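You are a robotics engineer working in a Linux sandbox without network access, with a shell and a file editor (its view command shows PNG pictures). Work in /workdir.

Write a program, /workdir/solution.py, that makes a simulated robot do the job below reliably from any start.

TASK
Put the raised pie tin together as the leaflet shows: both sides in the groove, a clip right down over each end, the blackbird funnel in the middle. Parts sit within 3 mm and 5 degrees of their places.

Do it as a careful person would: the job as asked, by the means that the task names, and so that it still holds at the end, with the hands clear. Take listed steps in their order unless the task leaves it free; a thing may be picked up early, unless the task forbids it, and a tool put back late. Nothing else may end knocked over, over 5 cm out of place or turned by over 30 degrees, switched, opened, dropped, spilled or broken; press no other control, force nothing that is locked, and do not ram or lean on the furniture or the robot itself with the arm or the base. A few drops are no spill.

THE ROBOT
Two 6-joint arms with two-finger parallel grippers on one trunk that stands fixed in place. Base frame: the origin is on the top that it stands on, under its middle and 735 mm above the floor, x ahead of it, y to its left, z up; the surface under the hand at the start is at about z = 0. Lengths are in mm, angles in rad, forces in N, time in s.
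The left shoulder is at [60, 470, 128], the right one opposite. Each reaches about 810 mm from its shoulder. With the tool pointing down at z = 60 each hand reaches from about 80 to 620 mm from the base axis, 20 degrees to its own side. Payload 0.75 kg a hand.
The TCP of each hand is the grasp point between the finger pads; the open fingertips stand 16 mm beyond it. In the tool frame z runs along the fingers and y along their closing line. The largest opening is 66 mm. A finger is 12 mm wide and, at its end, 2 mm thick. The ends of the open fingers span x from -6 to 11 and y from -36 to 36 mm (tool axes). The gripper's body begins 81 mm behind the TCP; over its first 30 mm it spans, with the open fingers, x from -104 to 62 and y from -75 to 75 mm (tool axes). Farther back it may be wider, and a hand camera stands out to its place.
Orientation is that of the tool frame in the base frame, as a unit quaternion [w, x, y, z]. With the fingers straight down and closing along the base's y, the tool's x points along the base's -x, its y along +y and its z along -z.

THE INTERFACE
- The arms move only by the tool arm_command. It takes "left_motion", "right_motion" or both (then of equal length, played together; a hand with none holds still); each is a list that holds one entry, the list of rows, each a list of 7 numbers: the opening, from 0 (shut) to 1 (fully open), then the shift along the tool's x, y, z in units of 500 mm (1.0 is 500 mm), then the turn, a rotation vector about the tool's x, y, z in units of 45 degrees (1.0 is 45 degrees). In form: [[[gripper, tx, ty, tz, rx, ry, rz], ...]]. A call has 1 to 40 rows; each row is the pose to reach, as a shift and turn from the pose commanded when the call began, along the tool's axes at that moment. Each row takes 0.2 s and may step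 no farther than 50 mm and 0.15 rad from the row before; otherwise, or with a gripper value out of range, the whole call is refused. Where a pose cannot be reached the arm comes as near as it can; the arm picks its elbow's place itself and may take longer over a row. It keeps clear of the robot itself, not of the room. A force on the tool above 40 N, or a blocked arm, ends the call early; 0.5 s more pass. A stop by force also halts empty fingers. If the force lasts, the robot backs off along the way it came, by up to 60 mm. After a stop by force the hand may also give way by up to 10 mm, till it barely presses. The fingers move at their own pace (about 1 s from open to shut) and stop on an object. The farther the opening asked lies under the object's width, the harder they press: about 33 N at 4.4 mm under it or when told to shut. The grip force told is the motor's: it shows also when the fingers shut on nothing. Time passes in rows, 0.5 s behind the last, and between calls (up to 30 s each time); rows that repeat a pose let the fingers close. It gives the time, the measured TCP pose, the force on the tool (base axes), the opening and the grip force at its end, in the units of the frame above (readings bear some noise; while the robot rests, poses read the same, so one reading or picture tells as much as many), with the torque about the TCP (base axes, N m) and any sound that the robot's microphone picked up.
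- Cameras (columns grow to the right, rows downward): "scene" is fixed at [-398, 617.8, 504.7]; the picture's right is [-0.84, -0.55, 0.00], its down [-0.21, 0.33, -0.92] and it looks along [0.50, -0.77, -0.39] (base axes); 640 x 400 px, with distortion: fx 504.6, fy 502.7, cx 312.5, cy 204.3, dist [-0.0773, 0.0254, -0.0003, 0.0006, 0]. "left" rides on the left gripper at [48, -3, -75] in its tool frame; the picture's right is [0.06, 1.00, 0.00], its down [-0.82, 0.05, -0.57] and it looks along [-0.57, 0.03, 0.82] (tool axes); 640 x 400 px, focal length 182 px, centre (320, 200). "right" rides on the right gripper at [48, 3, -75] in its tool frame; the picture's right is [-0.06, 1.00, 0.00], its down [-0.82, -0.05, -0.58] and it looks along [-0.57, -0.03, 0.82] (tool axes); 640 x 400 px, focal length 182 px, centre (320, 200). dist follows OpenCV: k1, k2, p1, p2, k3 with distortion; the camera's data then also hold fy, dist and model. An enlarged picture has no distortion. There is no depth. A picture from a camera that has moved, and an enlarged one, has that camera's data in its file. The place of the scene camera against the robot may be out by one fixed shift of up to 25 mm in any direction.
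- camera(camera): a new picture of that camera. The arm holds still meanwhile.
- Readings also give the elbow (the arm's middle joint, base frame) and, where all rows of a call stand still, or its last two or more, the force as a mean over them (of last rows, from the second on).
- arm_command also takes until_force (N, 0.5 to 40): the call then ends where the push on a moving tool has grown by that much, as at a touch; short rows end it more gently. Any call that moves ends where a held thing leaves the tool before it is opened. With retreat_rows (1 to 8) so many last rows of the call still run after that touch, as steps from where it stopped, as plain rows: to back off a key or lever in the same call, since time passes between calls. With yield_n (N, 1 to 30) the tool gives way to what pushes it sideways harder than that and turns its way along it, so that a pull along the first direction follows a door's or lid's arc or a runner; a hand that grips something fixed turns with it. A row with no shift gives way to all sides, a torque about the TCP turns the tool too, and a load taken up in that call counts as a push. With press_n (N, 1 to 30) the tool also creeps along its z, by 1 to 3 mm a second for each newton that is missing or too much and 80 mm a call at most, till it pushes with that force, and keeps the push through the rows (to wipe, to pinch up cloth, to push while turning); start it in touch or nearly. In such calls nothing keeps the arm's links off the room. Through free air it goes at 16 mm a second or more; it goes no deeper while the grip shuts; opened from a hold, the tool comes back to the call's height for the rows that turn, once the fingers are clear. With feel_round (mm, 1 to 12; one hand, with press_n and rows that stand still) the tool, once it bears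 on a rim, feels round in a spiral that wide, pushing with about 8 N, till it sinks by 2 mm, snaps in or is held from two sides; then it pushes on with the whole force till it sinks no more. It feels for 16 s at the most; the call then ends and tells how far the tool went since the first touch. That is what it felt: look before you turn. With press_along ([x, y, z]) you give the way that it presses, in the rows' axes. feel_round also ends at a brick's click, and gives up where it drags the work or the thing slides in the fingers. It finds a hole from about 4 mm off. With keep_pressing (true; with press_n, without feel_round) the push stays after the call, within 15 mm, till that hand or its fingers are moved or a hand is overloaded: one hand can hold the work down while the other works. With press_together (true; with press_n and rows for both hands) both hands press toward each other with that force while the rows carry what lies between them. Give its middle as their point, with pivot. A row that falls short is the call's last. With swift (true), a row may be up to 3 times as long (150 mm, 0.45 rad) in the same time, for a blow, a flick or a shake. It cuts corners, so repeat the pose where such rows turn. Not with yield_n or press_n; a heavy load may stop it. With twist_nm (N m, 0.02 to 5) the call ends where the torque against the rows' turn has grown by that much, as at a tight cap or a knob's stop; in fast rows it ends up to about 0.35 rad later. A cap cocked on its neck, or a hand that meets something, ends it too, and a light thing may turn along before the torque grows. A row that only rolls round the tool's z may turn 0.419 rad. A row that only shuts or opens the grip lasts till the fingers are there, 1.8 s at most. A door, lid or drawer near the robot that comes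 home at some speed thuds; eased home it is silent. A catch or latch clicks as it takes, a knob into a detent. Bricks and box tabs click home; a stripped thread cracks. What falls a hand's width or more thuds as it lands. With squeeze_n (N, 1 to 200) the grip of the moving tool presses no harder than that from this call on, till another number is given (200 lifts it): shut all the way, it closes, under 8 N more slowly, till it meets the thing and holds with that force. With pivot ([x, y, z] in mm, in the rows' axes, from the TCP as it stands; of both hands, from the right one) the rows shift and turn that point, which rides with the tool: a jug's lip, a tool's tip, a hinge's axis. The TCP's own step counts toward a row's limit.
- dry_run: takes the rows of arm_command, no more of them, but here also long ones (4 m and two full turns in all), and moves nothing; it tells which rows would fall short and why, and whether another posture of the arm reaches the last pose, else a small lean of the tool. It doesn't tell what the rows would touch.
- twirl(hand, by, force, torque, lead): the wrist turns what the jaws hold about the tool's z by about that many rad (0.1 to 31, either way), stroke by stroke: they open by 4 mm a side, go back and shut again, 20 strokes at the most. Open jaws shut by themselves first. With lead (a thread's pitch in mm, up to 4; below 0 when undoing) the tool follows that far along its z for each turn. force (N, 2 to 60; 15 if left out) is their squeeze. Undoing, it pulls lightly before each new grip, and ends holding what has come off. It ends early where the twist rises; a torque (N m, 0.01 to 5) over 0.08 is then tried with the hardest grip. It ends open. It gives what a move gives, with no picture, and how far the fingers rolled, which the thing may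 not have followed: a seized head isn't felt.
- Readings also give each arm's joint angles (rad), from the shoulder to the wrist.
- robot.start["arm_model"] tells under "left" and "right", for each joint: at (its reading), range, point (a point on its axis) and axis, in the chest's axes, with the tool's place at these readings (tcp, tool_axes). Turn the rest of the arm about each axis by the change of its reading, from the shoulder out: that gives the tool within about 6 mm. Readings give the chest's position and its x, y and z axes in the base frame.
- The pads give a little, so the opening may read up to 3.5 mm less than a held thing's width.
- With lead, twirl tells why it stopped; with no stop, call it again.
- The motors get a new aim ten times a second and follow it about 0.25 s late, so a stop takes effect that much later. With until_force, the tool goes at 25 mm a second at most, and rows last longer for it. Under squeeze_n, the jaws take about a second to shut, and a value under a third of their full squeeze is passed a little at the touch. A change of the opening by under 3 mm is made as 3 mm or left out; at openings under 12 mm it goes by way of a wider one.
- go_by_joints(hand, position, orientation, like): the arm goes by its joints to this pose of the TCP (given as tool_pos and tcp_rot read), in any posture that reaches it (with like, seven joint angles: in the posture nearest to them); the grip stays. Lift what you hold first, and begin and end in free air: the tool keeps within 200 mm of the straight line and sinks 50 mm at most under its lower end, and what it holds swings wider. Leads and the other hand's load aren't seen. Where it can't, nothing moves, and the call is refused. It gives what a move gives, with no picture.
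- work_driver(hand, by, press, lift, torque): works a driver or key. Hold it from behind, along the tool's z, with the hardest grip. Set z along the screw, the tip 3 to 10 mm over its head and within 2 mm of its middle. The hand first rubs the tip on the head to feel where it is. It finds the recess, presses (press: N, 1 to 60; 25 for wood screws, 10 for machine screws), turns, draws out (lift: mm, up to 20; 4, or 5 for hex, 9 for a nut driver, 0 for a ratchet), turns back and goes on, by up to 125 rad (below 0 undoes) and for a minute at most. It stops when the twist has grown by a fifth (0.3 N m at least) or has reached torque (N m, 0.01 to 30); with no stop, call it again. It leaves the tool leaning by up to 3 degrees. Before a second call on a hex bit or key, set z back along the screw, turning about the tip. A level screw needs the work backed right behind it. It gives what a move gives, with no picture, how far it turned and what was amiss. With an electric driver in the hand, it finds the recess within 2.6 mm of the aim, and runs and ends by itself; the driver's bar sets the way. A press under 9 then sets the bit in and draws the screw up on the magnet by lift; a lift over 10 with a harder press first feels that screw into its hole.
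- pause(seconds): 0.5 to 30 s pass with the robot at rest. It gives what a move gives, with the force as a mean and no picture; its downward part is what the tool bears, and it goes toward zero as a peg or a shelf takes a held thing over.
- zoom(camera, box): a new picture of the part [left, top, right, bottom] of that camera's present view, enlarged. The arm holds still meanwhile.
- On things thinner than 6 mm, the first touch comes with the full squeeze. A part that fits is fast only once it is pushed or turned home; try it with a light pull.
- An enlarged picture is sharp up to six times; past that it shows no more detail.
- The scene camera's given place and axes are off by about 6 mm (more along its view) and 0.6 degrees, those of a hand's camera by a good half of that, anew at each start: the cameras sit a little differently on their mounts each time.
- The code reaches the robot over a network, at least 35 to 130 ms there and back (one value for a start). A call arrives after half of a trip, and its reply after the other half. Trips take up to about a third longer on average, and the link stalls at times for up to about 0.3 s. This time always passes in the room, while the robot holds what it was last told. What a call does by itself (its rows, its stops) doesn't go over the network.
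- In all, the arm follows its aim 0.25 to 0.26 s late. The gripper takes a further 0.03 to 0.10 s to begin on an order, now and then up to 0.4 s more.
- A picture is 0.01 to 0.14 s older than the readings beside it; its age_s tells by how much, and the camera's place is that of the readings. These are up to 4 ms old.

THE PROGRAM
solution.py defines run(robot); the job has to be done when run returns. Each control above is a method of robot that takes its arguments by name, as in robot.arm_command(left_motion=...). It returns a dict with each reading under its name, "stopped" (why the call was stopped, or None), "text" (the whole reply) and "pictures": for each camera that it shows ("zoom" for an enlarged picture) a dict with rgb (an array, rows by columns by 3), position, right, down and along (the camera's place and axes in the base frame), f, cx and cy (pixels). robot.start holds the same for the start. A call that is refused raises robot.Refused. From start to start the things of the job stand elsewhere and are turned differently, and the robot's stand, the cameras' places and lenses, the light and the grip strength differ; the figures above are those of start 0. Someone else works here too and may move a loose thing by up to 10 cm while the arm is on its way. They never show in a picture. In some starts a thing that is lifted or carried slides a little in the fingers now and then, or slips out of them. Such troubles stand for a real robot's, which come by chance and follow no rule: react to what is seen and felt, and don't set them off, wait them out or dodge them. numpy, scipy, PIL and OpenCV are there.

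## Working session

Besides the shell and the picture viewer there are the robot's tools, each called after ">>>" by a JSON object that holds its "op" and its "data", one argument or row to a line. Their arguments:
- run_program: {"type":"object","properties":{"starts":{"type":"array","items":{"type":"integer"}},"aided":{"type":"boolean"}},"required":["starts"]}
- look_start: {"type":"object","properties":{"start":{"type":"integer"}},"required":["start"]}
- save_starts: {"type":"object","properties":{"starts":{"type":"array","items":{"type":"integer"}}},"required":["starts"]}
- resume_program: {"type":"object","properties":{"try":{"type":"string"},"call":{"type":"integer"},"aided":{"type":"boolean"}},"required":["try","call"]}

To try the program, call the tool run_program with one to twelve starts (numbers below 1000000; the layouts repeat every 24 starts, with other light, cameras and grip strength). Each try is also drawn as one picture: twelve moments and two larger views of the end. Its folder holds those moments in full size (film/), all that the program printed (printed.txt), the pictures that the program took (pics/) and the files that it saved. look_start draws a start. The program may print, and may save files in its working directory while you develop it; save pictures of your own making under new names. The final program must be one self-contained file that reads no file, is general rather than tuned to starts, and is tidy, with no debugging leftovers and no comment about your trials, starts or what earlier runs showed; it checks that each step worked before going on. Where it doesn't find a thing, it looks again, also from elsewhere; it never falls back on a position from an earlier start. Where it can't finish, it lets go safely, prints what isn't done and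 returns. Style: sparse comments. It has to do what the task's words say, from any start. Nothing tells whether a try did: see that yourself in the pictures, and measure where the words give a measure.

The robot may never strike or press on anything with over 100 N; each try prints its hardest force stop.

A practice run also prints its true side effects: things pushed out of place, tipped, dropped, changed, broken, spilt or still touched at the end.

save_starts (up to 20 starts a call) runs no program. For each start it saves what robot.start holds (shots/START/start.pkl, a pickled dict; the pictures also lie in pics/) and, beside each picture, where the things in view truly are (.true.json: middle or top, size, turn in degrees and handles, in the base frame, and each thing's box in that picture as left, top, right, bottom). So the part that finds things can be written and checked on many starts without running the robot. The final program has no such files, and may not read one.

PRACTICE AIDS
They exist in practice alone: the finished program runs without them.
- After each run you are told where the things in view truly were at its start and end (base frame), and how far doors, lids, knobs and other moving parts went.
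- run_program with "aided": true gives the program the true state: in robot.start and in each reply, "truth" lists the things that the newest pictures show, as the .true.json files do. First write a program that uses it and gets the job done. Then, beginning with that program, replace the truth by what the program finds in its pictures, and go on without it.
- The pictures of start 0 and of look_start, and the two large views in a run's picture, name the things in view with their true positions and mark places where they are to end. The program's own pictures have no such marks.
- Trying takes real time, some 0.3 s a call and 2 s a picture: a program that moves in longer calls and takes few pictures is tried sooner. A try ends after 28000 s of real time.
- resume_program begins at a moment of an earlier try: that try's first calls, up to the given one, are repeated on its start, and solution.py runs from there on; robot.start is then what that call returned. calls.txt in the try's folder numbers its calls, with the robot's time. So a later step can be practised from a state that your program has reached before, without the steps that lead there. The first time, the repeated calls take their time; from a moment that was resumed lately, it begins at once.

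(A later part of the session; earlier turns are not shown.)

```bash
cd /workdir && cat src/p3.py src/p4.py
```

```text
# ---------------------------------------------------------------- estimation

class Unknown:
    """Numbers that the graph estimates; their prior is zero."""

    def __init__(self, graph, sigma):
        self.value, self.sigma = np.zeros(len(sigma)), np.asarray(sigma, float)
        self.index = graph.add(self)


class Link(Unknown):
    """An uncertain pose in a chain of poses; it gives along and about the pivot's axes."""

    def __init__(self, graph, prior, sigma, pivot=None):
        super().__init__(graph, sigma)
        self.pivot = prior if pivot is None else pivot
        self.rest = inverse(self.pivot) @ prior

    def pose(self):
        return self.pivot @ from_twist(self.value) @ self.rest

    def extend(self, T):
        T = T @ self.pivot @ from_twist(self.value)
        return T @ self.rest, adjoint(T)


class Stance:
    """The start of a chain: a hand at given joint readings."""

    def __init__(self, hand, q):
        self.hand, self.q, self.load, self.index = hand, q, hand.gravity(q), hand.errors.index

    def extend(self, _):
        axes, origins, T = self.hand.frames(self.q + self.hand.error(self.load))
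        twists = np.hstack([np.cross(origins, axes), axes]).T
        return T, np.hstack([twists, twists * self.load])


def chain_pose(chain):
    T = np.eye(4)
    for element in chain:
        T = element.extend(T)[0]
    return T


class Graph:
    """Least squares over the arms' errors and the things' poses, from all sightings."""

    def __init__(self):
        self.unknowns, self.sightings, self.covariance = [], [], np.zeros((0, 0))

    def add(self, unknown):
        first = len(self.covariance)
        self.covariance = block_diag(self.covariance, np.diag(unknown.sigma ** 2))
        self.unknowns.append(unknown)
        return slice(first, len(self.covariance))

    def drop_last(self):
        first = self.unknowns.pop().index.start
        self.covariance = self.covariance[:first, :first]

    def relative(self, origin, target):
        """The pose of one chain's end from the other's, and its derivative in the target's frame."""
        ends, J = [], np.zeros((6, len(self.covariance)))
        for chain, sign in ((origin, -1), (target, 1)):
            T = np.eye(4)
            for element in chain:
                T, columns = element.extend(T)
                J[:, element.index] += sign * columns
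            ends.append(T)
        return inverse(ends[0]) @ ends[1], adjoint(inverse(ends[1])) @ J

    def predict(self, origin, target):
        T, J = self.relative(origin, target)
        return T, J @ self.covariance @ J.T

    def solve(self, rounds=2):
        sigma = np.concatenate([u.sigma for u in self.unknowns])
        for _ in range(rounds):
            rows, misses = [np.diag(1 / sigma)], [np.concatenate([u.value for u in self.unknowns]) / sigma]
            for camera, target, match in self.sightings:
                T, J = self.relative(camera, target)
                miss = match.weights @ to_twist(inverse(match.T) @ T) + match.miss
                trust = 1 if match.fresh else (1 + (miss @ miss / 25) ** 2) ** -0.25
                rows.append(trust * match.weights @ J)
                misses.append(trust * miss)
            A = np.vstack(rows) * sigma
            self.covariance = np.linalg.inv(A.T @ A) * np.outer(sigma, sigma)
            step = -self.covariance @ (np.concatenate(misses) @ A / sigma)
            for u in self.unknowns:
                u.value = u.value + step[u.index]
            for _, _, match in self.sightings:
                match.fresh = False


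class Hand(Arm):
    """An arm with its calibration: true poses instead of read ones."""

    def __init__(self, robot, name, graph):
        super().__init__(robot, name)
        self.graph, self.held, self.tint = graph, None, np.array([75.0, 100.0, 130.0])
        self.errors = Unknown(graph, [0.015, 0.02, 0.02, 0.05, 0.05, 0.05, 1e-3, 0.02, 0.025, 0.08, 0.08, 0.05])
        data = robot.start["pictures"][name]
        left, _, right = np.linalg.svd(np.stack([data["right"], data["down"], data["along"]], 1))
        camera = pose(data["position"], left @ right)
        self.mount = Link(graph, inverse(self.forward(self.q)) @ camera, spread((2.4, 2.4, 4.5), 0.4))
        self.renew()

    def renew(self):
        """Allows for a new small error, as after a long move or a change of load."""
        self.drift, self.drift_q = Link(self.graph, np.eye(4), spread(0.3, 0.08)), self.q

    def follow(self, path, pace=1.0, free=True, **options):
        reason = super().follow(path, pace, free, **options)
        if np.linalg.norm(self.q - self.drift_q) > 0.6:
            self.renew()
        return reason

    def error(self, load):
        return self.errors.value[:6] + self.errors.value[6:] * load

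    def chain(self):
        return [Stance(self, self.q), self.drift]

    def tool(self, q=None):
        q = self.q if q is None else q
        return self.forward(q + self.error(self.gravity(q))) @ self.drift.pose()

    def joints(self, T):
        """The readings at which the tool truly has this pose, or None."""
        true = self.backward(T @ inverse(self.drift.pose()))
        q = true - self.error(self.gravity(true - self.error(self.gravity(true))))
        return q if (q > LOWEST).all() and (q < HIGHEST).all() and true[2] > BEND + 0.05 else None

    def bodies(self, q=None, opening=None):
        """The two fingers, palm, camera, forearm, upper arm and pedestal."""
        q = self.q if q is None else q
        opening = self.width if opening is None else opening
        origins, T = self.frames(q)[1], self.tool(q)
        parts = [(FINGERS[s], T @ pose(s * opening / 2 * Y)) for s in (-1, 1)] + [(PALM, T), (LENS, T)]
        for limb, origin, pitch in zip(LIMBS, origins[2:0:-1], (q[1] + q[2], q[1])):
            parts.append((limb, pose(origin, rot_z(q[0]) @ rot_y(pitch))))
        return parts + [(PEDESTAL, pose(self.shoulder * [1, 1, 0]))]


class Thing:
    """A thing on the table (no parent), on another thing or in a hand."""

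    def __init__(self, name, body, graph):
        self.name, self.kind, self.body, self.graph, self.level = name, body, body, graph, True
        self.parent = self.link = self.last = None

    def put(self, parent, T, shift, turning):
        """Gives it a new pose on its parent, uncertain by so many mm and degrees."""
        pivot, sigma = pose(apply(T, self.body.centre)), spread(shift, turning)
        if parent is None and self.level:
            sigma[2:5] = spread(0.02, 0.01)[2:5]
        elif isinstance(parent, Hand):
            pivot, sigma = np.eye(4), sigma * [1, 0.5, 1, 0.6, 1.6, 0.6]
            if self.body is CLIP:  # the pads keep its flats square
                sigma[[1, 3, 5]] = spread(0.3, 0.5)[[1, 3, 5]]
        self.parent, self.link = parent, Link(self.graph, T, sigma, pivot)

    def loosen(self, shift, turning, drop=0.0, slide=0.0):
        """Makes its pose uncertain anew, so many mm lower and so many degrees along a side's curve."""
        R = rot_z(slide * DEG)
        move = pose(ARC_CENTRE * (R @ Y - Y) - drop * self.pose()[2, :3], R)
        self.put(self.parent, self.link.pose() @ move, shift, turning)

    def lose(self):
        self.last, self.parent, self.link = self.pose() if self.known() else self.last, None, None

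    def chain(self):
        return (self.parent.chain() if self.parent else []) + [self.link]

    def known(self):
        return self.link is not None and (not isinstance(self.parent, Thing) or self.parent.known())

    def pose(self):
        return chain_pose(self.chain())


def frame(parent):
    return parent.pose() if parent else np.eye(4)


# ---------------------------------------------------------------- vision

FOCUS, FRAME = 181.5, np.array([640, 400])


def ramp(value, low, high):
    return np.clip((value - low) / (high - low), 0, 1)


def warmth(colours):
    return (colours[..., 0] - colours[..., 2]) / (colours[..., 0] + colours[..., 2] + 0.2)


def framing(points):
    """The part of a hand camera's view that holds these points, given in its frame, with a margin."""
    pixels = (points[:, :2] / np.maximum(points[:, 2:], 20) * FOCUS + FRAME / 2).clip(0, FRAME)
    margin = 6 + 10 * FOCUS / max(np.median(points[:, 2]), 50)
    size = FRAME * np.clip(((np.ptp(pixels, axis=0) + 2 * margin) / FRAME).max(), 1 / 6, 1)
    return ((pixels.min(0) + pixels.max(0) - size) / 2).clip(0, FRAME - size), size


class Picture:
    """A hand camera's picture, with colours relative to the table top's."""

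    def __init__(self, hand, other, data):
        rgb = data["rgb"].astype(np.float32)
        self.hand, self.f, self.features = hand, data["f"], None
        self.size = np.array(rgb.shape[1::-1])
        self.centre = np.array([data["cx"], data["cy"]]) - 0.5
        r, g, b = rgb[::4, ::4].reshape(-1, 3).T
        blue = (b > 1.2 * r) & (g > 1.07 * r) & (b > 0.97 * g) & (b > 50)
        if blue.mean() > 0.05:
            tint = np.median([r[blue], g[blue], b[blue]], axis=1)
            hand.tint = tint if self.f < 250 else hand.tint * tint[1] / hand.tint[1]
        self.colours = rgb / hand.tint.astype(np.float32)
        self.chain = hand.chain() + [hand.mount]
        self.own = [(body, inverse(hand.tool()) @ T) for body, T in hand.bodies()[:2]]
        self.others = other.bodies() + hand.bodies()[4:]

    def pose(self):
        return chain_pose(self.chain)

    def project(self, points):
        return points[..., :2] / np.maximum(points[..., 2:], 1) * self.f + self.centre

    def covers(self, points):
        pixels = self.project(points)
        return (points[..., 2] > 15) & ((pixels > 3) & (pixels < self.size - 4)).all(-1)

    def robot(self):
        """The robot's parts in the camera's frame."""
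        to_camera, from_tool = inverse(self.pose()), inverse(self.hand.mount.pose())
        return [(b, from_tool @ T) for b, T in self.own] + [(b, to_camera @ T) for b, T in self.others]


def visible_edges(body, T, blockers, covers):
    """The edges of a body that a camera sees; all poses are in the camera's frame."""
    eye = inverse(T)[:3, 3]
    facing = np.einsum("nkj,nj->nk", body.edges["faces"], eye - body.edges["point"]) > 0
    edges = body.edges[(facing[:, 0] != facing[:, 1]) & covers(apply(T, body.edges["point"]))]
    sight = unit(edges["point"] - eye)
    edges = edges[np.linalg.norm(np.cross(sight, edges["tangent"]), axis=1) > 0.2]
    outside = edges["point"] + 0.4 * edges["outward"] * edges["outline"][:, None]
    edges = edges[~body.hides(eye, outside, -0.2, np.where(edges["outline"], 1000.0, -2.5))]
    middle = apply(T, body.centre)
    for blocker, B in blockers:
        centre = apply(B, blocker.centre)
        share = np.clip(centre @ middle / (middle @ middle), 0, 1)
        if len(edges) and np.linalg.norm(centre - share * middle) < blocker.radius + body.radius:
            back, margin = inverse(B), -0.5 if blocker is body else 1.0
            edges = edges[~blocker.hides(back[:3, 3], apply(back @ T, edges["point"]), margin, -4.0)]
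    return edges


def edge_geometry(edges, T, f):
    """Each edge point in the camera's frame, its outward direction in the picture, and how far
    it moves that way, in pixels, with a twist of the body."""
    R, points = T[:3, :3], apply(T, edges["point"])
    across = np.cross(points, edges["tangent"] @ R.T)
    across *= np.where(((edges["outward"] @ R.T) * across).sum(1) < 0, -1, 1)[:, None]
    across /= np.linalg.norm(across[:, :2], axis=1, keepdims=True) + 1e-9
    slope = across * (f / np.maximum(points[:, 2:], 1)) @ R
    return points, across[:, :2], np.hstack([slope, np.cross(edges["point"], slope)])


def edge_response(picture, edges, pixels, normals, offsets, grain, scale):
    """How strongly, and how clearly, each edge shows at offsets of half a grain along its normal."""
    spots = pixels[:, None] + offsets[:, None] * normals[:, None]
    aside = grain * normals[:, None, ::-1] * [1, -1]
    colours = sum(cv2.remap(picture.colours, (spots + k * aside).astype(np.float32), None, cv2.INTER_LINEAR,
                            borderMode=cv2.BORDER_REPLICATE) for k in (-1, 0, 1)) / 3
    kind = edges["kind"][:, None]
    value = np.select([kind == DARK, kind == WARM], [-colours.mean(-1), warmth(colours)], colours[..., 0])
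    response = -6 * gaussian_filter1d(value, 2, order=1, mode="nearest")
    slopes = 6 * gaussian_filter1d(colours, 2, axis=1, order=1, mode="nearest")
    response = np.where(kind == STEP, np.hypot(slopes.mean(-1), 3 * slopes.std(-1)), response)
    level = np.where(kind == WARM, 0.4, np.abs(gaussian_filter1d(value, 5, mode="nearest")) + 0.15)

    def beside(profiles, millimetres):
        shift = np.sign(millimetres) * (np.abs(millimetres) * 2 * scale / grain + 3).round().astype(int)
        return np.take_along_axis(profiles, (np.arange(len(offsets)) + shift[:, None]).clip(0, len(offsets) - 1), 1)

    smooth = gaussian_filter1d(value, 1.5, mode="nearest")
    height = np.where(kind == RIDGE, 2 * (smooth - np.maximum(beside(smooth, -1), beside(smooth, 1))), response)
    clarity = np.tanh(np.maximum(height, 0) / level / 0.4)
    clarity *= np.where(kind == ON_TABLE, ramp(beside(warmth(colours), 4), 0.2, 0.1), 1)
    crest = gaussian_filter1d(value, max(1.5, 1.3 * np.median(scale) / grain), mode="nearest")
    return np.where(kind == RIDGE, crest, response), clarity


def edge_weights(scale):
    return 1 / (0.35 ** 2 + (0.15 * scale) ** 2) / max(1, len(scale) / 25)


def model_doubt(body, edges, T):
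    """The covariance of the twist by which errors of the model and of the readings mislead a fit."""
    middle = edges["point"].mean(0)
    sight, levers = middle - inverse(T)[:3, 3], edges["point"] - middle
    zoom, *turning = (body.error / (1 + np.linalg.norm(np.cross(levers, axis), axis=1).max())
                      for axis in (unit(sight), X, Y, Z))
    twists = np.column_stack([adjoint(inverse(T)) * spread(0.1, 0.045), np.append(zoom * sight, np.zeros(3)),
                              adjoint(pose(middle)) * spread(body.error, np.degrees(turning))])
    return twists @ twists.T


def condense(J, misses, weights, floor):
    """Turns many edges into six weighted equations that are no surer than a floor."""
    Q, R = np.linalg.qr(J * np.sqrt(weights)[:, None])
    whiten = np.linalg.inv(np.linalg.cholesky(np.eye(6) + R @ floor @ R.T))
    return whiten @ R, -whiten @ Q.T @ (misses * np.sqrt(weights))


class Match:
    """A body's pose in a camera's frame, from its edges and a Gaussian expectation."""

    def __init__(self, picture, body, T, covariance, blockers, rng):
        self.T, self.count, self.share = T, 0, 0.0
        self.fresh, self.in_view, self.good = True, False, False
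        for stage in range(7):
            if stage in (0, 3):
                edges = visible_edges(body, self.T, blockers, picture.covers)
                if len(edges) < 14:
                    return
            if stage == 0:
                doubt = covariance + model_doubt(body, edges, T)
                prior, step = np.linalg.inv(doubt), np.zeros(6)
            points, normals, J = edge_geometry(edges, self.T, picture.f)
            scale = picture.f / np.maximum(points[:, 2], 15)
            grain = max(0.7, 0.25 * np.median(scale))
            reach = min(3 * np.sqrt(((J @ doubt) * J).sum(1).max()), 90 * grain)
            if stage == 0:
                least_share = body.least_share * (0.75 if reach < 4 * np.median(scale) else 1)
            offsets = np.arange(-(n := int(2 * reach / grain) + 14), n + 1) * grain / 2
            response, score = edge_response(picture, edges, picture.project(points), normals, offsets, grain, scale)
            move, window = np.zeros(6), max(2 * grain, reach / 5)
            if reach > 3 * grain:
                move = self.search(score, J, doubt, prior, step, grain, window, rng)
            found, clarity = self.peaks(response, score, offsets, J @ move, window)
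            for width in np.geomspace(window, max(grain, window / 3), 4):
                weight = clarity * edge_weights(scale) / (1 + ((found - J @ move) / width) ** 2) ** 2
                information = J.T @ (J * weight[:, None])
                move = np.linalg.solve(information + prior, J.T @ (weight * found) - prior @ step)
            step = step + move
            self.T, doubt = T @ from_twist(step), doubt * 0.2
        left = found - J @ move
        agreeing = (np.abs(left) < np.maximum(0.9, 0.45 * scale)) & (clarity > 0.3)
        self.count, self.share = agreeing.sum(), agreeing.mean()
        self.in_view, self.good = True, self.count >= 12 and self.share > least_share
        self.surprise = np.sqrt(step @ prior @ step)
        self.edges, self.agreeing, self.left = edges, agreeing, left
        self.weights, self.miss = condense(J, left, weight, model_doubt(body, edges, self.T))

    @staticmethod
    def search(score, J, doubt, prior, step, grain, window, rng):
        """The likeliest of many random moves."""
        tolerant = cv2.dilate(score.astype(np.float32), np.ones((1, 2 * int(window / grain) + 1), np.uint8))
        moves = rng.standard_normal((1500, 6)) @ np.linalg.cholesky(doubt).T * rng.uniform(0, 1.5, (1500, 1))
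        columns = (moves @ J.T * 2 / grain + score.shape[1] / 2).astype(int).clip(0, score.shape[1] - 1)
        support = tolerant[np.arange(len(J)), columns].mean(1)
        return moves[np.argmax(60 * support - 0.5 * (((moves + step) @ prior) * (moves + step)).sum(1))]

    @staticmethod
    def peaks(response, score, offsets, expected, window):
        before, here, after = response[:, :-2], response[:, 1:-1], response[:, 2:]
        nearness = np.exp(-0.5 * ((offsets[1:-1] - expected[:, None]) / window) ** 2)
        merit = score[:, 1:-1] * ((here >= before) & (here > after)) * (nearness > 0.05)
        best = np.arange(len(merit)), (merit * nearness).argmax(1)
        bend = np.minimum(before[best] - 2 * here[best] + after[best], -1e-9)
        fine = np.clip((before[best] - after[best]) / (2 * bend), -0.5, 0.5) * (offsets[1] - offsets[0])
        return offsets[1:-1][best[1]] + fine, merit[best]
```

```bash
cd /workdir && cat src/p5.py src/p6.py
```

```text
# ---------------------------------------------------------------- search

WORKSPACE = np.array([[-150, -540], [660, 540]])


def around(thing, reach):
    return thing.pose()[:2, 3] + [[-reach], [reach]]


def strip(xs, ys):
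    return box(xs, ys, (0,))[:, :2]


def both_arcs(radius, count):
    half = arc(radius, 0, count)[0][:, :2]
    return np.vstack([half, -half])


def board(xs, z):
    return strip(xs, (-97 + 0.52 * z,))


# What a body looks like from above: (feature, height, points, weight).
LOOKS = {
    BASE: [("pale", 4, np.vstack([both_arcs(103, 10), both_arcs(75, 5)]), 0.5),
           ("pale", 4, both_arcs(118, 14), -0.5)],
    SIDE: [("ridge", 75, np.vstack([arc(WALL_RADIUS, 0, 20)[0][:, :2], strip((-98, -89, 89, 98), (0,))]), 0.9),
           ("ridge", 75, np.vstack([arc(WALL_RADIUS + d, 0, 8, 0.85)[0][:, :2] for d in (-11, 11)]), -0.3),
           ("pale", 75, np.vstack([arc(WALL_RADIUS + d, 0, 6, 0.85)[0][:, :2] for d in (-12, 12)]), -0.15)],
    HOLDER: [("pale", 10, strip(np.linspace(-49, 49, 7), (-19, 19)), 0.4),
             ("pale", 8, np.vstack([strip(np.linspace(-48, 48, 5), (-35, 35)), strip((-65, 65), (-18, 0, 18))]), -0.35),
             ("yellow", 76, strip((-30, 30), (0,)), 0.25)],
    FUNNEL: [("yellow", 97, strip((0,), (0,)), 0.4), ("dark", 50, 36 * circle(10)[:, :2], -0.24)]
    + [("dark", z, strip((0,), (0,)), 0.12) for z in (30, 50, 70)],
    FALLEN_SIDE: [("pale", z, strip((-x, x), ys), weight) for x, z in ((20, 3), (55, 20), (90, 49))
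                  for ys, weight in (((-28, 0, 28), 0.17), ((-48, 48), -0.13))]
    + [("pale", 49, strip((-113, 113), (-25, 0, 25)), -0.1)],
    FALLEN_FUNNEL: [("dark", 16, np.vstack([strip((-9, 9), (-25, -10, 5)), strip((0,), (20, 35))]), 0.5),
                    ("dark", 16, np.vstack([strip((-25, 25), (-30, 0)), strip((-20, 20), (30,)), strip((0,), (64,))]), -0.3),
                    ("pale", 20, strip((-8, 0, 8), (-41,)), 0.2)],
    LEAFLET: [("pale", z, board(np.linspace(-200, 200, 9), z), 0.15) for z in (20, 70)]
    + [("pale", z, board((-222, 222), z), -0.15) for z in (20, 70)]
    + [("pale", 0, strip(np.linspace(-200, 200, 9), (-112,)), -0.4)],
}
BEAK = [("yellow", 93.5, np.vstack([strip((-1.6, 1.6), (-0.5, 6.8)), strip((0,), (-2, 5.5))]), 0.3),
        ("yellow", 96, strip((0,), (-0.8, 9.1)), 0.15), ("yellow", 98, strip((0,), (-1.2, 10.6)), 0.1),
        ("yellow", 82.3, strip((-10.4, 10.4), (0, 2)), 0.15),
        ("yellow", 93, np.vstack([strip((-4.8, 4.8), (-2, 2, 6, 10)), strip((0,), (-5.5,))]), -0.3)]
LEAST_SCORE = {BASE: 0.5, SIDE: 0.5, HOLDER: 0.45, FUNNEL: 0.35, LEAFLET: 0.74, FALLEN_SIDE: 0.5, FALLEN_FUNNEL: 0.5}


def features(picture):
    """Maps from -1 (absent) to 1 (present) over a whole picture, and where the robot isn't in the way."""
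    colours = picture.colours
    warm, red = warmth(colours), cv2.GaussianBlur(colours[..., 0], (0, 0), 0.6)
    background = cv2.morphologyEx(red, cv2.MORPH_OPEN, np.ones((5, 5)))
    maps = {"pale": ramp(warm, 0.07, 0.15) * ramp(red, 0.5, 0.8),
            "ridge": ramp((red - background) / (background + 0.2), 0.05, 0.35),
            "yellow": ramp(warm, 0.36, 0.5),
            "table": ramp(colours[..., 2] / (colours[..., 1] + 0.01), 0.82, 0.92),
            "dark": ramp(colours[..., 2], 0.7, 0.45)}
    pixels = np.stack(np.meshgrid(*(np.arange(4, n, 8) for n in picture.size)), -1)
    rays = np.dstack([(pixels - picture.centre) / picture.f, np.ones(pixels.shape[:2])]).reshape(-1, 3)
    hidden = np.zeros(len(rays), bool)
    for body, T in picture.robot():
        back = inverse(T)
        hidden |= body.hides(back[:3, 3], apply(back, 500 * rays), 2.0)
    free = cv2.resize(1.0 - hidden.reshape(pixels.shape[:2]), tuple(picture.size), interpolation=cv2.INTER_NEAREST)
    return {name: (2 * m - 1).astype(np.float32) for name, m in maps.items()}, free.astype(np.float32)


def top_view(pictures, name, z, grid):
    """A feature on a level plane, averaged over the pictures."""
    total = weights = 0
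    for picture in pictures:
        picture.features = picture.features or features(picture)
        maps, free = picture.features
        eye = picture.pose()
        points = apply(inverse(eye), np.dstack([grid, np.full(grid.shape[:2], z)]))
        pixels = picture.project(points).astype(np.float32)
        steepness = (eye[2, 3] - z) / np.linalg.norm(points, axis=-1)
        weight = cv2.remap(free, pixels, None, cv2.INTER_NEAREST) * (points[..., 2] > 15) * ramp(steepness, 0.3, 0.6)
        image = maps[name]
        if name in ("ridge", "yellow"):
            image = cv2.dilate(image, np.ones((3, 3)))
        total, weights = total + weight * cv2.remap(image, pixels, None, cv2.INTER_LINEAR), weights + weight
    return (total / (weights + 0.2)).astype(np.float32)


def room_edge(pictures, side):
    """How far the arms may go to one side: a wall may stand just beyond the table's end."""
    ys = np.arange(578, 700, 4.0)
    grid = np.stack(np.meshgrid(np.arange(200, 320, 10.0), side * ys, indexing="ij"), -1)
    table = np.median(top_view(pictures, "table", 0, grid), 0) > 0.1
    return side * (ys[np.argmin([*table[:-1], False])] + 22)


def likely_poses(look, pictures, region, cell=3.0, count=8):
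    """The best (score, pose) of something that stands on the table."""
    border = int(max(np.linalg.norm(points, axis=1).max() for _, _, points, _ in look) / cell) + 1
    xs, ys = (np.arange(low - border * cell, high + border * cell, cell) for low, high in region.T)
    grid = np.stack(np.meshgrid(xs, ys, indexing="ij"), -1)
    layers = [(top_view(pictures, name, z, grid), points, weight) for name, z, points, weight in look]
    n, m = len(xs) - 2 * border, len(ys) - 2 * border
    best, yaws = np.full((n, m), -1.0), np.zeros((n, m))
    for yaw in np.arange(0, 360, 3) * DEG:
        score = 0
        for layer, points, weight in layers:
            cells = (points @ rot_z(yaw)[:2, :2].T / cell).round().astype(int) + border
            score = score + weight / len(cells) * sum(layer[i:i + n, j:j + m] for i, j in cells)
        yaws[score > best] = yaw
        best = np.maximum(best, score)
    best, found = cv2.GaussianBlur(best, (0, 0), 0.7), []
    for _ in range(count):
        i, j = np.unravel_index(best.argmax(), best.shape)
        found.append((best[i, j], pose([*grid[i + border, j + border], 0], rot_z(yaws[i, j]))))
        best[max(0, i - 10):i + 11, max(0, j - 10):j + 11] = -1
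    return found


# ---------------------------------------------------------------- scene

class Scene:
    """What the robot knows of the things on the table, and how pictures add to it."""

    def __init__(self, robot):
        self.robot, self.graph, self.rng = robot, Graph(), np.random.default_rng(0)
        self.hands = [Hand(robot, name, self.graph) for name in ("left", "right")]
        self.things = [Thing(name, body, self.graph) for name, body in (
            ("base", BASE), ("clip holder", HOLDER), ("side", SIDE), ("side", SIDE), ("leaflet", LEAFLET),
            ("funnel", FUNNEL), ("clip", CLIP), ("clip", CLIP))]
        self.base, self.holder, _, _, self.leaflet, self.funnel, *self.clips = self.things
        self.room, self.beak_known = np.array([[-200, -600, 0], [590, 600, 1000.0]]), False

    def other(self, hand):
        return self.hands[hand is self.hands[0]]

    def solids(self, *without):
        return [(t.body, t.pose()) for t in self.things if t.known() and t not in without] + [(POLE, np.eye(4))]

    def shoot(self, hand, points=None):
        """A picture from a hand, enlarged around the given points."""
        if points is not None:
            corner, size = framing(apply(inverse(hand.tool() @ hand.mount.pose()), points))
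            if size[0] < 0.8 * FRAME[0]:
                reply = self.robot.zoom(camera=hand.name, box=[int(v) for v in (*corner, *(corner + size))])
                return Picture(hand, self.other(hand), reply["pictures"]["zoom"])
        picture = Picture(hand, self.other(hand), self.robot.camera(camera=hand.name)["pictures"][hand.name])
        if hand.width > FULL_OPENING - 1:
            self.record(picture, picture.chain[:-1], self.match(picture, FINGERTIPS, picture.chain[:-1], []))
        return picture

    def match(self, picture, body, chain, blockers):
        T, covariance = self.graph.predict(picture.chain, chain)
        return Match(picture, body, T, covariance + np.diag(spread(0.3, 0.1) ** 2), blockers, self.rng)

    def match_thing(self, picture, thing):
        to_camera = inverse(picture.pose())
        blockers = picture.robot() + [(body, to_camera @ T) for body, T in self.solids(thing)]
        return self.match(picture, thing.body, thing.chain(), blockers)

    def record(self, picture, chain, match):
        if match.good:
            self.graph.sightings.append((picture.chain, chain, match))
            self.graph.solve()
        return match.good

    def sight(self, picture, thing, earlier=()):
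        """Whether the picture shows the thing at or near its pose; None if it can't tell.
        If it isn't quite there, the earlier pictures of the same state are fitted again."""
        match = self.match_thing(picture, thing)
        if not match.in_view:
            return None
        if found := self.follow_up(picture, thing, match):
            shifted, guess = found
            thing.loosen(*guess)
            self.record(picture, thing.chain(), shifted)
            for old in earlier:
                self.record(old, thing.chain(), self.match_thing(old, thing))
            return True
        if match.surprise < 4.5 and self.record(picture, thing.chain(), match):
            return True
        return False if len(match.edges) >= 30 and match.share < 0.45 else None

    def follow_up(self, picture, thing, match):
        """A clearly better match, with its guess, if the thing has shifted or slid."""
        guesses, options = [(5, 5)] if match.share < 0.8 or match.surprise > 4.5 else [], []
        if guesses and thing.body is SIDE and thing.parent is not self.base:
            guesses += [(3, 3, 0, slide) for slide in (-28, -20, -13, -7, 7, 13, 20, 28)]
        if thing.parent and match.share < 0.55:
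            guesses += [(12, 12)] + [(5, 5, drop) for drop in (12, 24, 36) if isinstance(thing.parent, Hand)]
        for guess in guesses:
            before = thing.link
            thing.loosen(*guess)
            shifted = self.match_thing(picture, thing)
            thing.link = before
            self.graph.drop_last()
            convincing = shifted.good and (shifted.count >= 55 or shifted.count >= 28 and shifted.share > 0.72)
            better = shifted.share > match.share + 0.18 and shifted.count > match.count
            if convincing and (better or match.surprise > 4.5 and shifted.share > match.share - 0.02):
                options.append((shifted, guess))
        return max(options, key=lambda option: option[0].count * option[0].share ** 3, default=None)

    def face_beak(self, picture):
        """Finds which way the funnel is turned, from a close picture of its beak."""
        score, T = likely_poses(BEAK, [picture], around(self.funnel, 25), 0.5, 1)[0]
        self.beak_known = score > 0.45
        if self.beak_known:
            self.funnel.put(None, T, 3, 5)
            self.sight(picture, self.funnel)

    def confirm(self, thing, pictures):
        """Fits a newly found thing in all pictures; keeps that only if most of them show it."""
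        before, waiting, seen = len(self.graph.sightings), list(pictures), 0
        while waiting:
            matches = [(self.match_thing(p, thing), p) for p in waiting]
            waiting = [p for match, p in matches if match.in_view]
            match, picture = max(matches, key=lambda pair: pair[0].good * pair[0].count * pair[0].share ** 4)
            if not self.record(picture, thing.chain(), match):
                break
            waiting.remove(picture)
            seen += 1
        if seen and seen >= len(waiting) / 2:
            return True
        del self.graph.sightings[before:]
        self.graph.solve()
        return False

    def candidates(self, thing, pictures, region):
        """Likely (body, pose) of a thing, best first; one that was lost may lie on its back or look worse."""
        lost, found = thing.last is not None and len(pictures) > 2, []
        for body in [thing.kind, FALLEN[thing.kind]] if lost and thing.kind in FALLEN else [thing.body]:
            for score, T in likely_poses(LOOKS[body], pictures, region):
                if body in (BASE, HOLDER, FALLEN_SIDE) and thing.last is not None and (inverse(thing.last) @ T)[0, 0] < 0:
                    T = T @ pose(R=rot_z(np.pi))
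                if score > LEAST_SCORE[body] * (0.5 if lost and body is not FUNNEL else 1):
                    found.append((score / LEAST_SCORE[body], body, T @ LYING.get(body, np.eye(4))))
        return [option[1:] for option in sorted(found, key=lambda option: -option[0])]

    def locate(self, thing, pictures, region=WORKSPACE):
        """Searches the pictures for a thing on the table; if it isn't found, its pose stays."""
        before, thing.link = (thing.body, thing.level, thing.link), None
        taken = self.solids() + [hand.bodies()[-1] for hand in self.hands]
        for body, T in self.candidates(thing, pictures, region):
            room = np.min([other.clearances(apply(inverse(B) @ T, body.points)) for other, B in taken], 0)
            if (room < 6).mean() < 0.25:
                thing.body, thing.level = body, body not in LYING and (thing.last is None or room.min() > 2)
                thing.put(None, T, *((12, 8) if body is BASE else (4, 5)))
                if body in (LEAFLET, FUNNEL) or self.confirm(thing, pictures):
                    self.beak_known &= thing is not self.funnel
                    return
        thing.body, thing.level, thing.link = before

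    def review(self, picture):
        """Checks all things against a whole picture, and looks nearby for any that has left its place."""
        for thing in self.things:
            if thing.known() and len(thing.body.edges) and (thing.body is not FUNNEL or self.beak_known):
                if self.sight(picture, thing) is False and thing.parent is None:
                    thing.last = thing.pose()
                    self.locate(thing, [picture], around(thing, 120))
```

```bash
cd /workdir && cat src/p7.py
```

```text
# ---------------------------------------------------------------- planning

ROOF = 130.0
TRAVEL_GAP = 18.0


def raised(T, height):
    return pose(height * Z) @ T


def backed(T, height=ROOF):
    """A tool pose drawn back along its fingers till their tips are at this height."""
    return T @ pose(min(0, (apply(T, 16 * Z)[2] - height) / max(-T[2, 2], 0.5)) * Z)


def stance(hand, position, yaw, pitch):
    """Joints for a pose that is mirrored between the hands; angles in degrees."""
    R = rot_z(-hand.side * yaw * DEG) @ rot_y(pitch * DEG) @ DOWN
    return hand.backward(pose(np.multiply(position, [1, hand.side, 1]), R))


def home(hand):
    return stance(hand, (255, 440, 245), 6, 0)


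def reachable(hand, poses, jump=0.6):
    """Joints for a row of tool poses, or None if one is out of reach or the wrist flips."""
    path = []
    for T in poses:
        path.append(hand.joints(T))
        if path[-1] is None or np.abs(path[-1] - path[-2:][0]).max() > jump:
            return None
    return path


def straight(hand, start, goal, give=0):
    """Joints along a line; the goal may lean by so many degrees to come within reach."""
    axis = unit(np.cross(goal[:3, 3] - hand.shoulder, Z))
    for lean in sorted(range(-give, give + 1), key=abs):
        end = pose(goal[:3, 3], turn(lean * DEG * axis) @ goal[:3, :3])
        if hand.joints(end) is not None:
            count = int(distance(start, end) / 12 + np.linalg.norm(to_twist(inverse(start) @ end)[3:]) / 0.1) + 1
            poses = [between(start, end, (k + 1) / count) for k in range(count)]
            return reachable(hand, [T for T in poses if hand.joints(T) is not None])
    return None


def strain(path):
    """A cost for joints that come near their limits or stretch the arm."""
    q = np.array(path)
    stretch = (UPPER_ARM + FOREARM) * (np.cos((LOWEST[2] - BEND) / 2) - np.cos((q[:, 2] - BEND) / 2))
    return 30 / (min(stretch.min(), 200 * (q - LOWEST).min(), 200 * (HIGHEST - q).min()) + 2)


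def find_way(start, goal, scale, rounds, rng, free, bounds=None):
    """Free states from start to goal, by two random trees and short cuts, or None."""
    low, high = np.minimum(start, goal) - 0.45 * scale, np.maximum(start, goal) + 0.45 * scale
    for axis, limits in (bounds or {}).items():
        low[axis], high[axis] = limits

    def leg(a, b):
        return list(np.linspace(a, b, int(20 * np.linalg.norm((b - a) / scale)) + 2)[1:])

    def grow(tree, target):
        way = min(tree, key=lambda way: np.linalg.norm((way[-1] - target) / scale))
        tree.append(way + list(itertools.takewhile(free, leg(way[-1], target))))
        return tree[-1][-1]

    trees = [[[start]], [[goal]]]
    for k in range(rounds):
        reached = grow(trees[k % 2], rng.uniform(low, high) if k else goal)
        if np.array_equal(grow(trees[1 - k % 2], reached), reached):
            way = trees[0][-1] + trees[1][-1][-2::-1]
            for _ in range(40 if k else 0):
                a, b = np.sort(rng.choice(len(way), 2, replace=False))
                if all(free(state) for state in leg(way[a], way[b])[:-1]):
                    way[a + 1:b + 1] = leg(way[a], way[b])
            return way
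    return None


class Space:
    """The room that a hand has, with what it holds; bare, it leaves out the load and the other arm."""

    def __init__(self, scene, hand, without=(), bare=False):
        self.hand, self.rng, self.room = hand, scene.rng, scene.room
        self.solids = scene.solids(hand.held, *without)
        self.other = scene.other(hand).bodies()[-1 if bare else 0:]
        self.load = [(hand.held.body, hand.held.link.pose())] if hand.held and not bare else []

    def clearance(self, q, opening=None, floor=0.0):
        parts = self.hand.bodies(q, opening)
        load = [(body, parts[2][1] @ T) for body, T in self.load]
        points = np.vstack([apply(T, body.corners) for body, T in load + parts[:6]])
        lowest = points[:-len(LIMBS[1].corners), 2].min() - floor
        return min(lowest, (points - self.room[0]).min(), (self.room[1] - points).min(), gap(parts[:6], self.solids),
                   gap(load, self.solids + self.other) - 10, gap(load, parts[5:]),
                   gap(parts[:4], [parts[5], (KEEP_OUT, parts[6][1])]) + 4, gap(parts[:6], self.other) - 20)

    def test(self, goal, floor, least):
        """A test of joints for their distance from things, which may be less near the start and the goal."""
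        ends = [(self.hand.forward(self.hand.q), self.clearance(self.hand.q, floor=floor)),
                (self.hand.forward(goal), max(self.clearance(goal, floor=floor), -4))]

        def free(q):
            return q is not None and self.clearance(q, floor=floor) >= min(
                least, *(clear - 2 + 0.1 * distance(self.hand.forward(q), end) for end, clear in ends))
        return free

    def route(self, goal, rounds=200, gaps=(TRAVEL_GAP, 9, 2)):
        """A path that stays above everything loose, or None."""
        for least in gaps:
            free = self.test(goal, 0 if self.load else ROOF - TRAVEL_GAP - 5, least)
            way = find_way(self.hand.q, goal, np.array([1, 1.2, 1.6, 3, 2.5, 4]), rounds, self.rng,
                           lambda q: np.array_equal(q, q.clip(LOWEST - 0.05, HIGHEST + 0.05)) and free(q))
            if way is not None:
                return way
        return None

    def carry(self, goal):
        """A path that keeps the load upright, and low if it can, or None."""
        hand, grasp = self.hand, inverse(self.load[0][1])
        ends = [hand.tool(q) @ self.load[0][1] for q in (hand.q, goal)]
        if tilt(ends[0]) > 30 * DEG:
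            return self.route(goal)
        start, end = (np.array([*T[:3, 3], heading(T)]) for T in ends)
        rolled = goal - hand.q
        end[3] += 2 * np.pi * round((rolled[0] - rolled[5] + start[3] - end[3]) / (2 * np.pi))

        def joints(state):
            return hand.joints(pose(state[:3], rot_z(state[3])) @ grasp)

        for headroom, least in ((20, TRAVEL_GAP), (20, 11), (135, TRAVEL_GAP), (135, 6)):
            free = self.test(goal, 0, least)
            way = find_way(start, end, np.array([400, 400, 250, 4]), 150, self.rng,
                           lambda state: free(joints(state)), {2: (36, max(start[2], end[2], 30) + headroom)})
            if way is not None:
                return [joints(state) for state in way[:-1]] + [goal]
        return self.route(goal)


class Handling:
    """How one kind of part is taken, where it belongs on the base and how well it has to sit there."""

    def __init__(self, grips, leans, lift, openings, widths, bite=(0, 0, 0),
                 places=(), points=(), entry=6, aside=0, push=8, play=None, limits=None):
        self.grasps = [(pose(point, rot_z(yaw * DEG) @ DOWN @ rot_y(lean * DEG)) @ inverse(pose(bite)), cost + (lean / 25) ** 2)
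                       for point, yaw, cost in grips for lean in np.unique([leans, np.negative(leans)])]
        self.places, self.points, self.lift, self.aside = places, np.array(points, float), lift, aside
        self.entry, self.hover, self.widths, self.push = entry, entry + 24, widths, push
        self.clear = self.hover + (places[0][0][2, 3] if places else 0)
        self.play, self.limits, (self.approach, self.release) = play, limits, openings

    def staging(self, place):
        return raised(place, self.hover) @ pose(self.aside * Y)

    def taking(self, hand, T, grasp):
        return reachable(hand, [backed(T @ grasp), T @ grasp, raised(T @ grasp, self.lift)], 1.5)

    def giving(self, hand, T, grasp):
        return reachable(hand, [backed(T @ grasp), T @ grasp, raised(T @ grasp, self.hover),
                                raised(self.staging(T) @ grasp, 4)], 1.5)


def wall_point(angle):
    return WALL_RADIUS * rot_z(angle * DEG) @ Y + [0, -ARC_CENTRE, SIDE_HEIGHT - 3]


def turned(position):
    return [pose(position, rot_z(angle)) for angle in (0, np.pi)]


# Each place lists the poses that fill it.
HANDLING = {
    FUNNEL: Handling([((0, 0, 38), yaw, 0) for yaw in range(0, 360, 15)], (0, 10, 20, 30, 40),
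                     lift=26, openings=(58, 52), widths=(26, 36),
                     places=[turned(ISLAND_TOP * Z)], points=[(0, 0, 0)],
                     play=((0.4, 0.4, 0.3), (0.3, 0.3, 3)), limits=(2.2, 3.0)),
    SIDE: Handling([(wall_point(a), a + flip, abs(a) / 10) for a in range(-45, 46, 15) for flip in (0, 180)],
                   (0, 8, 16, 24, 32), lift=23, openings=(24, 14), widths=(0.5, 6),
                   places=[[T] for T in turned(GROOVE_FLOOR * Z)], points=[(-75, 8, 0), (0, 48, 0), (75, 8, 0)],
                   entry=7, aside=30, push=9, play=((1.3, 0.7, 0.2), (0.2, 0.2, 1.0)), limits=(2.2, 1.3)),
    CLIP: Handling([((0, 0, 62), yaw, 0) for yaw in (0, 180)] + [((0, 0, 65), yaw, 1.5) for yaw in (90, 270)],
                   (0, 8, 16, 24, 30, 36, 42, 48), lift=66, openings=(32, 28), widths=(6, 18), bite=(3, 0, 4),
                   places=[turned((x, 0, GROOVE_FLOOR + SIDE_HEIGHT - SLOT_DEPTH)) for x in (-CLIP_PLACE, CLIP_PLACE)],
                   points=[(0, 0, 0)], entry=SLOT_DEPTH, push=22, play=((1.0, 0.8, 0.8), (1, 1.2, 1.2)), limits=(2.0, 3.5)),
    FALLEN_SIDE: Handling([(wall_point(a) - 3 * Z, a + flip, 0) for a in (-47, -44, 44, 47) for flip in (0, 180)],
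                          (50, 56, 62), lift=45, openings=(18, 14), widths=(0.5, 7), bite=(3, 0, 4)),
    FALLEN_FUNNEL: Handling([((0, 0, 34), yaw, 0) for yaw in (90, 270)], (36, 42, 48, 54, 60),
                            lift=45, openings=(58, 52), widths=(26, 36), bite=(3, 0, 5)),
}


def giving_cost(space, handling, give):
    tight = min(space.clearance(q, handling.release) for q in give)
    return 6 / (tight + 1) if tight > 0.5 else np.inf


def plan_transfer(scene, thing, start, goals, failed=()):
    """The best (cost, hand, grasp) to bring a thing from one pose to any of some others."""
    handling, options = HANDLING[thing.body], []
    for hand, (grasp, cost) in itertools.product(scene.hands, handling.grasps):
        take = handling.taking(hand, start, grasp)
        for give in filter(None, (handling.giving(hand, T, grasp) for T in goals if take)):
            total = cost + strain(take + give) + 0.2 * np.abs(take[1] - give[1]) @ [4, 2, 2, 1, 1, 1]
            total += 3 * sum(hand is other and grasp is tried for other, tried in failed)
            options.append((total, hand, grasp, take, give))
    best = np.inf, None, None
    for total, hand, grasp, take, give in sorted(options, key=lambda option: option[0]):
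        if total > best[0]:
            break
        space = Space(scene, hand, [thing], bare=True)
        clear = min(space.clearance(q, opening) - margin for q, opening, margin
                    in zip(take, (FULL_OPENING, handling.approach, handling.approach), (5, 0, 0)))
        if clear > 3 and (total := total + 12 / clear + giving_cost(space, handling, give)) < best[0]:
            best = total, hand, grasp
    return best


def plan_delivery(scene, hand, parent, places):
    """The one of these places on a parent that the hand can best bring its load to, or None."""
    handling, grasp = HANDLING[hand.held.body], inverse(hand.held.link.pose())
    space, best, least = Space(scene, hand, bare=True), None, np.inf
    for place in places:
        give = handling.giving(hand, frame(parent) @ place, grasp)
        if give and (cost := strain(give) + giving_cost(space, handling, give)) < least:
            best, least = place, cost
    return best


def resting_places(scene, thing, goals):
    """Where a thing can be put down meanwhile, as (parent, places); from there it can go on to one of the goals."""
    if thing.body is CLIP:
        for blade in BLADES:
            if not any(clip.parent is scene.holder and distance(clip.link.pose(), blade) < 20 for clip in scene.clips):
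                yield scene.holder, turned(blade[:3, 3])
        return
    solids = scene.solids(thing) + [hand.bodies()[-1] for hand in scene.hands]
    for _ in range(250):
        T = pose([*scene.rng.uniform((120, -350), (360, 350)), 0], rot_z(scene.rng.uniform(0, 2 * np.pi)))
        if gap([(thing.body, T), (thing.body, HANDLING[thing.body].staging(T))], solids) > 30:
            if not goals or plan_transfer(scene, thing, T, goals)[0] < 9:
                yield None, [T]


def doubt(covariance, points):
    """The largest standard deviation among a body's points."""
    moves = np.array([adjoint(pose(-point))[:3] for point in points])
    return np.sqrt(np.einsum("nij,jk,nik->n", moves, covariance, moves).max())


def viewpoints(scene, hand, target):
    """Joints from which a hand's camera looks at the target, between its fingers or past them."""
    yield hand.q
    for azimuth, slope, reach, slant in itertools.product(range(0, 360, 20), (22, 35, 50), (230, 330, 450), (12, 45)):
        facing = rot_z((azimuth + scene.rng.uniform(0, 20)) * DEG)
        eye = target - reach * facing @ rot_y(slope * DEG) @ X
        R = facing @ rot_y((slope + slant - 90) * DEG) @ DOWN
        q = hand.joints(pose(eye - R @ hand.mount.pose()[:3, 3], R))
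        if q is not None:
            yield q


def foresee(scene, hand, q, things, focus):
    """The equations that a picture from these joints should give."""
    chain = [Stance(hand, q), hand.drift, hand.mount]
    to_camera = inverse(chain_pose(chain))
    corner, size = framing(apply(to_camera, focus))
    f, rows = FOCUS * FRAME[0] / size[0], [np.zeros((1, len(scene.graph.covariance)))]
    robot = hand.bodies(q)[:2] + scene.other(hand).bodies()

    def covers(points):
        pixels = points[:, :2] / np.maximum(points[:, 2:], 1) * FOCUS + FRAME / 2 - corner
        return ((pixels > 0) & (pixels < size)).all(1)

    for thing in things:
        T, slopes = scene.graph.relative(chain, thing.chain())
        edges = visible_edges(thing.body, T, [(b, to_camera @ B) for b, B in robot + scene.solids(thing)], covers)
        if len(edges) >= 20:
            points, _, J = edge_geometry(edges, T, f)
            weights = 0.6 * edge_weights(f / points[:, 2])
            rows.append(condense(J, 0 * weights, weights, model_doubt(thing.body, edges, T))[0] @ slopes)
    return np.vstack(rows)


def plan_view(scene, hand, origin, thing, points, things, focus, avoid=()):
    """A path to where a picture tells most about the thing's points, as seen from the origin."""
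    space, graph, options = Space(scene, hand), scene.graph, []
    J = graph.relative(origin.chain(), thing.chain())[1]
    spread_out = graph.covariance @ J.T
    for q in viewpoints(scene, hand, focus.mean(0)):
        fresh = all(distance(hand.forward(q), hand.forward(old)) > 50 for old in avoid)
        if fresh and space.clearance(q, floor=ROOF - 25) > 22:
            H = foresee(scene, hand, q, things, focus)
            gained = H @ spread_out
            left = J @ spread_out - gained.T @ np.linalg.solve(H @ graph.covariance @ H.T + np.eye(len(H)), gained)
            options.append((doubt(left, points) * (1 + 0.03 * np.abs(q - hand.q).sum()), q))
    for _, q in sorted(options, key=lambda option: option[0])[:6]:
        path = space.route(q, 40, [TRAVEL_GAP])
        if path is not None:
            return path
    return None
```

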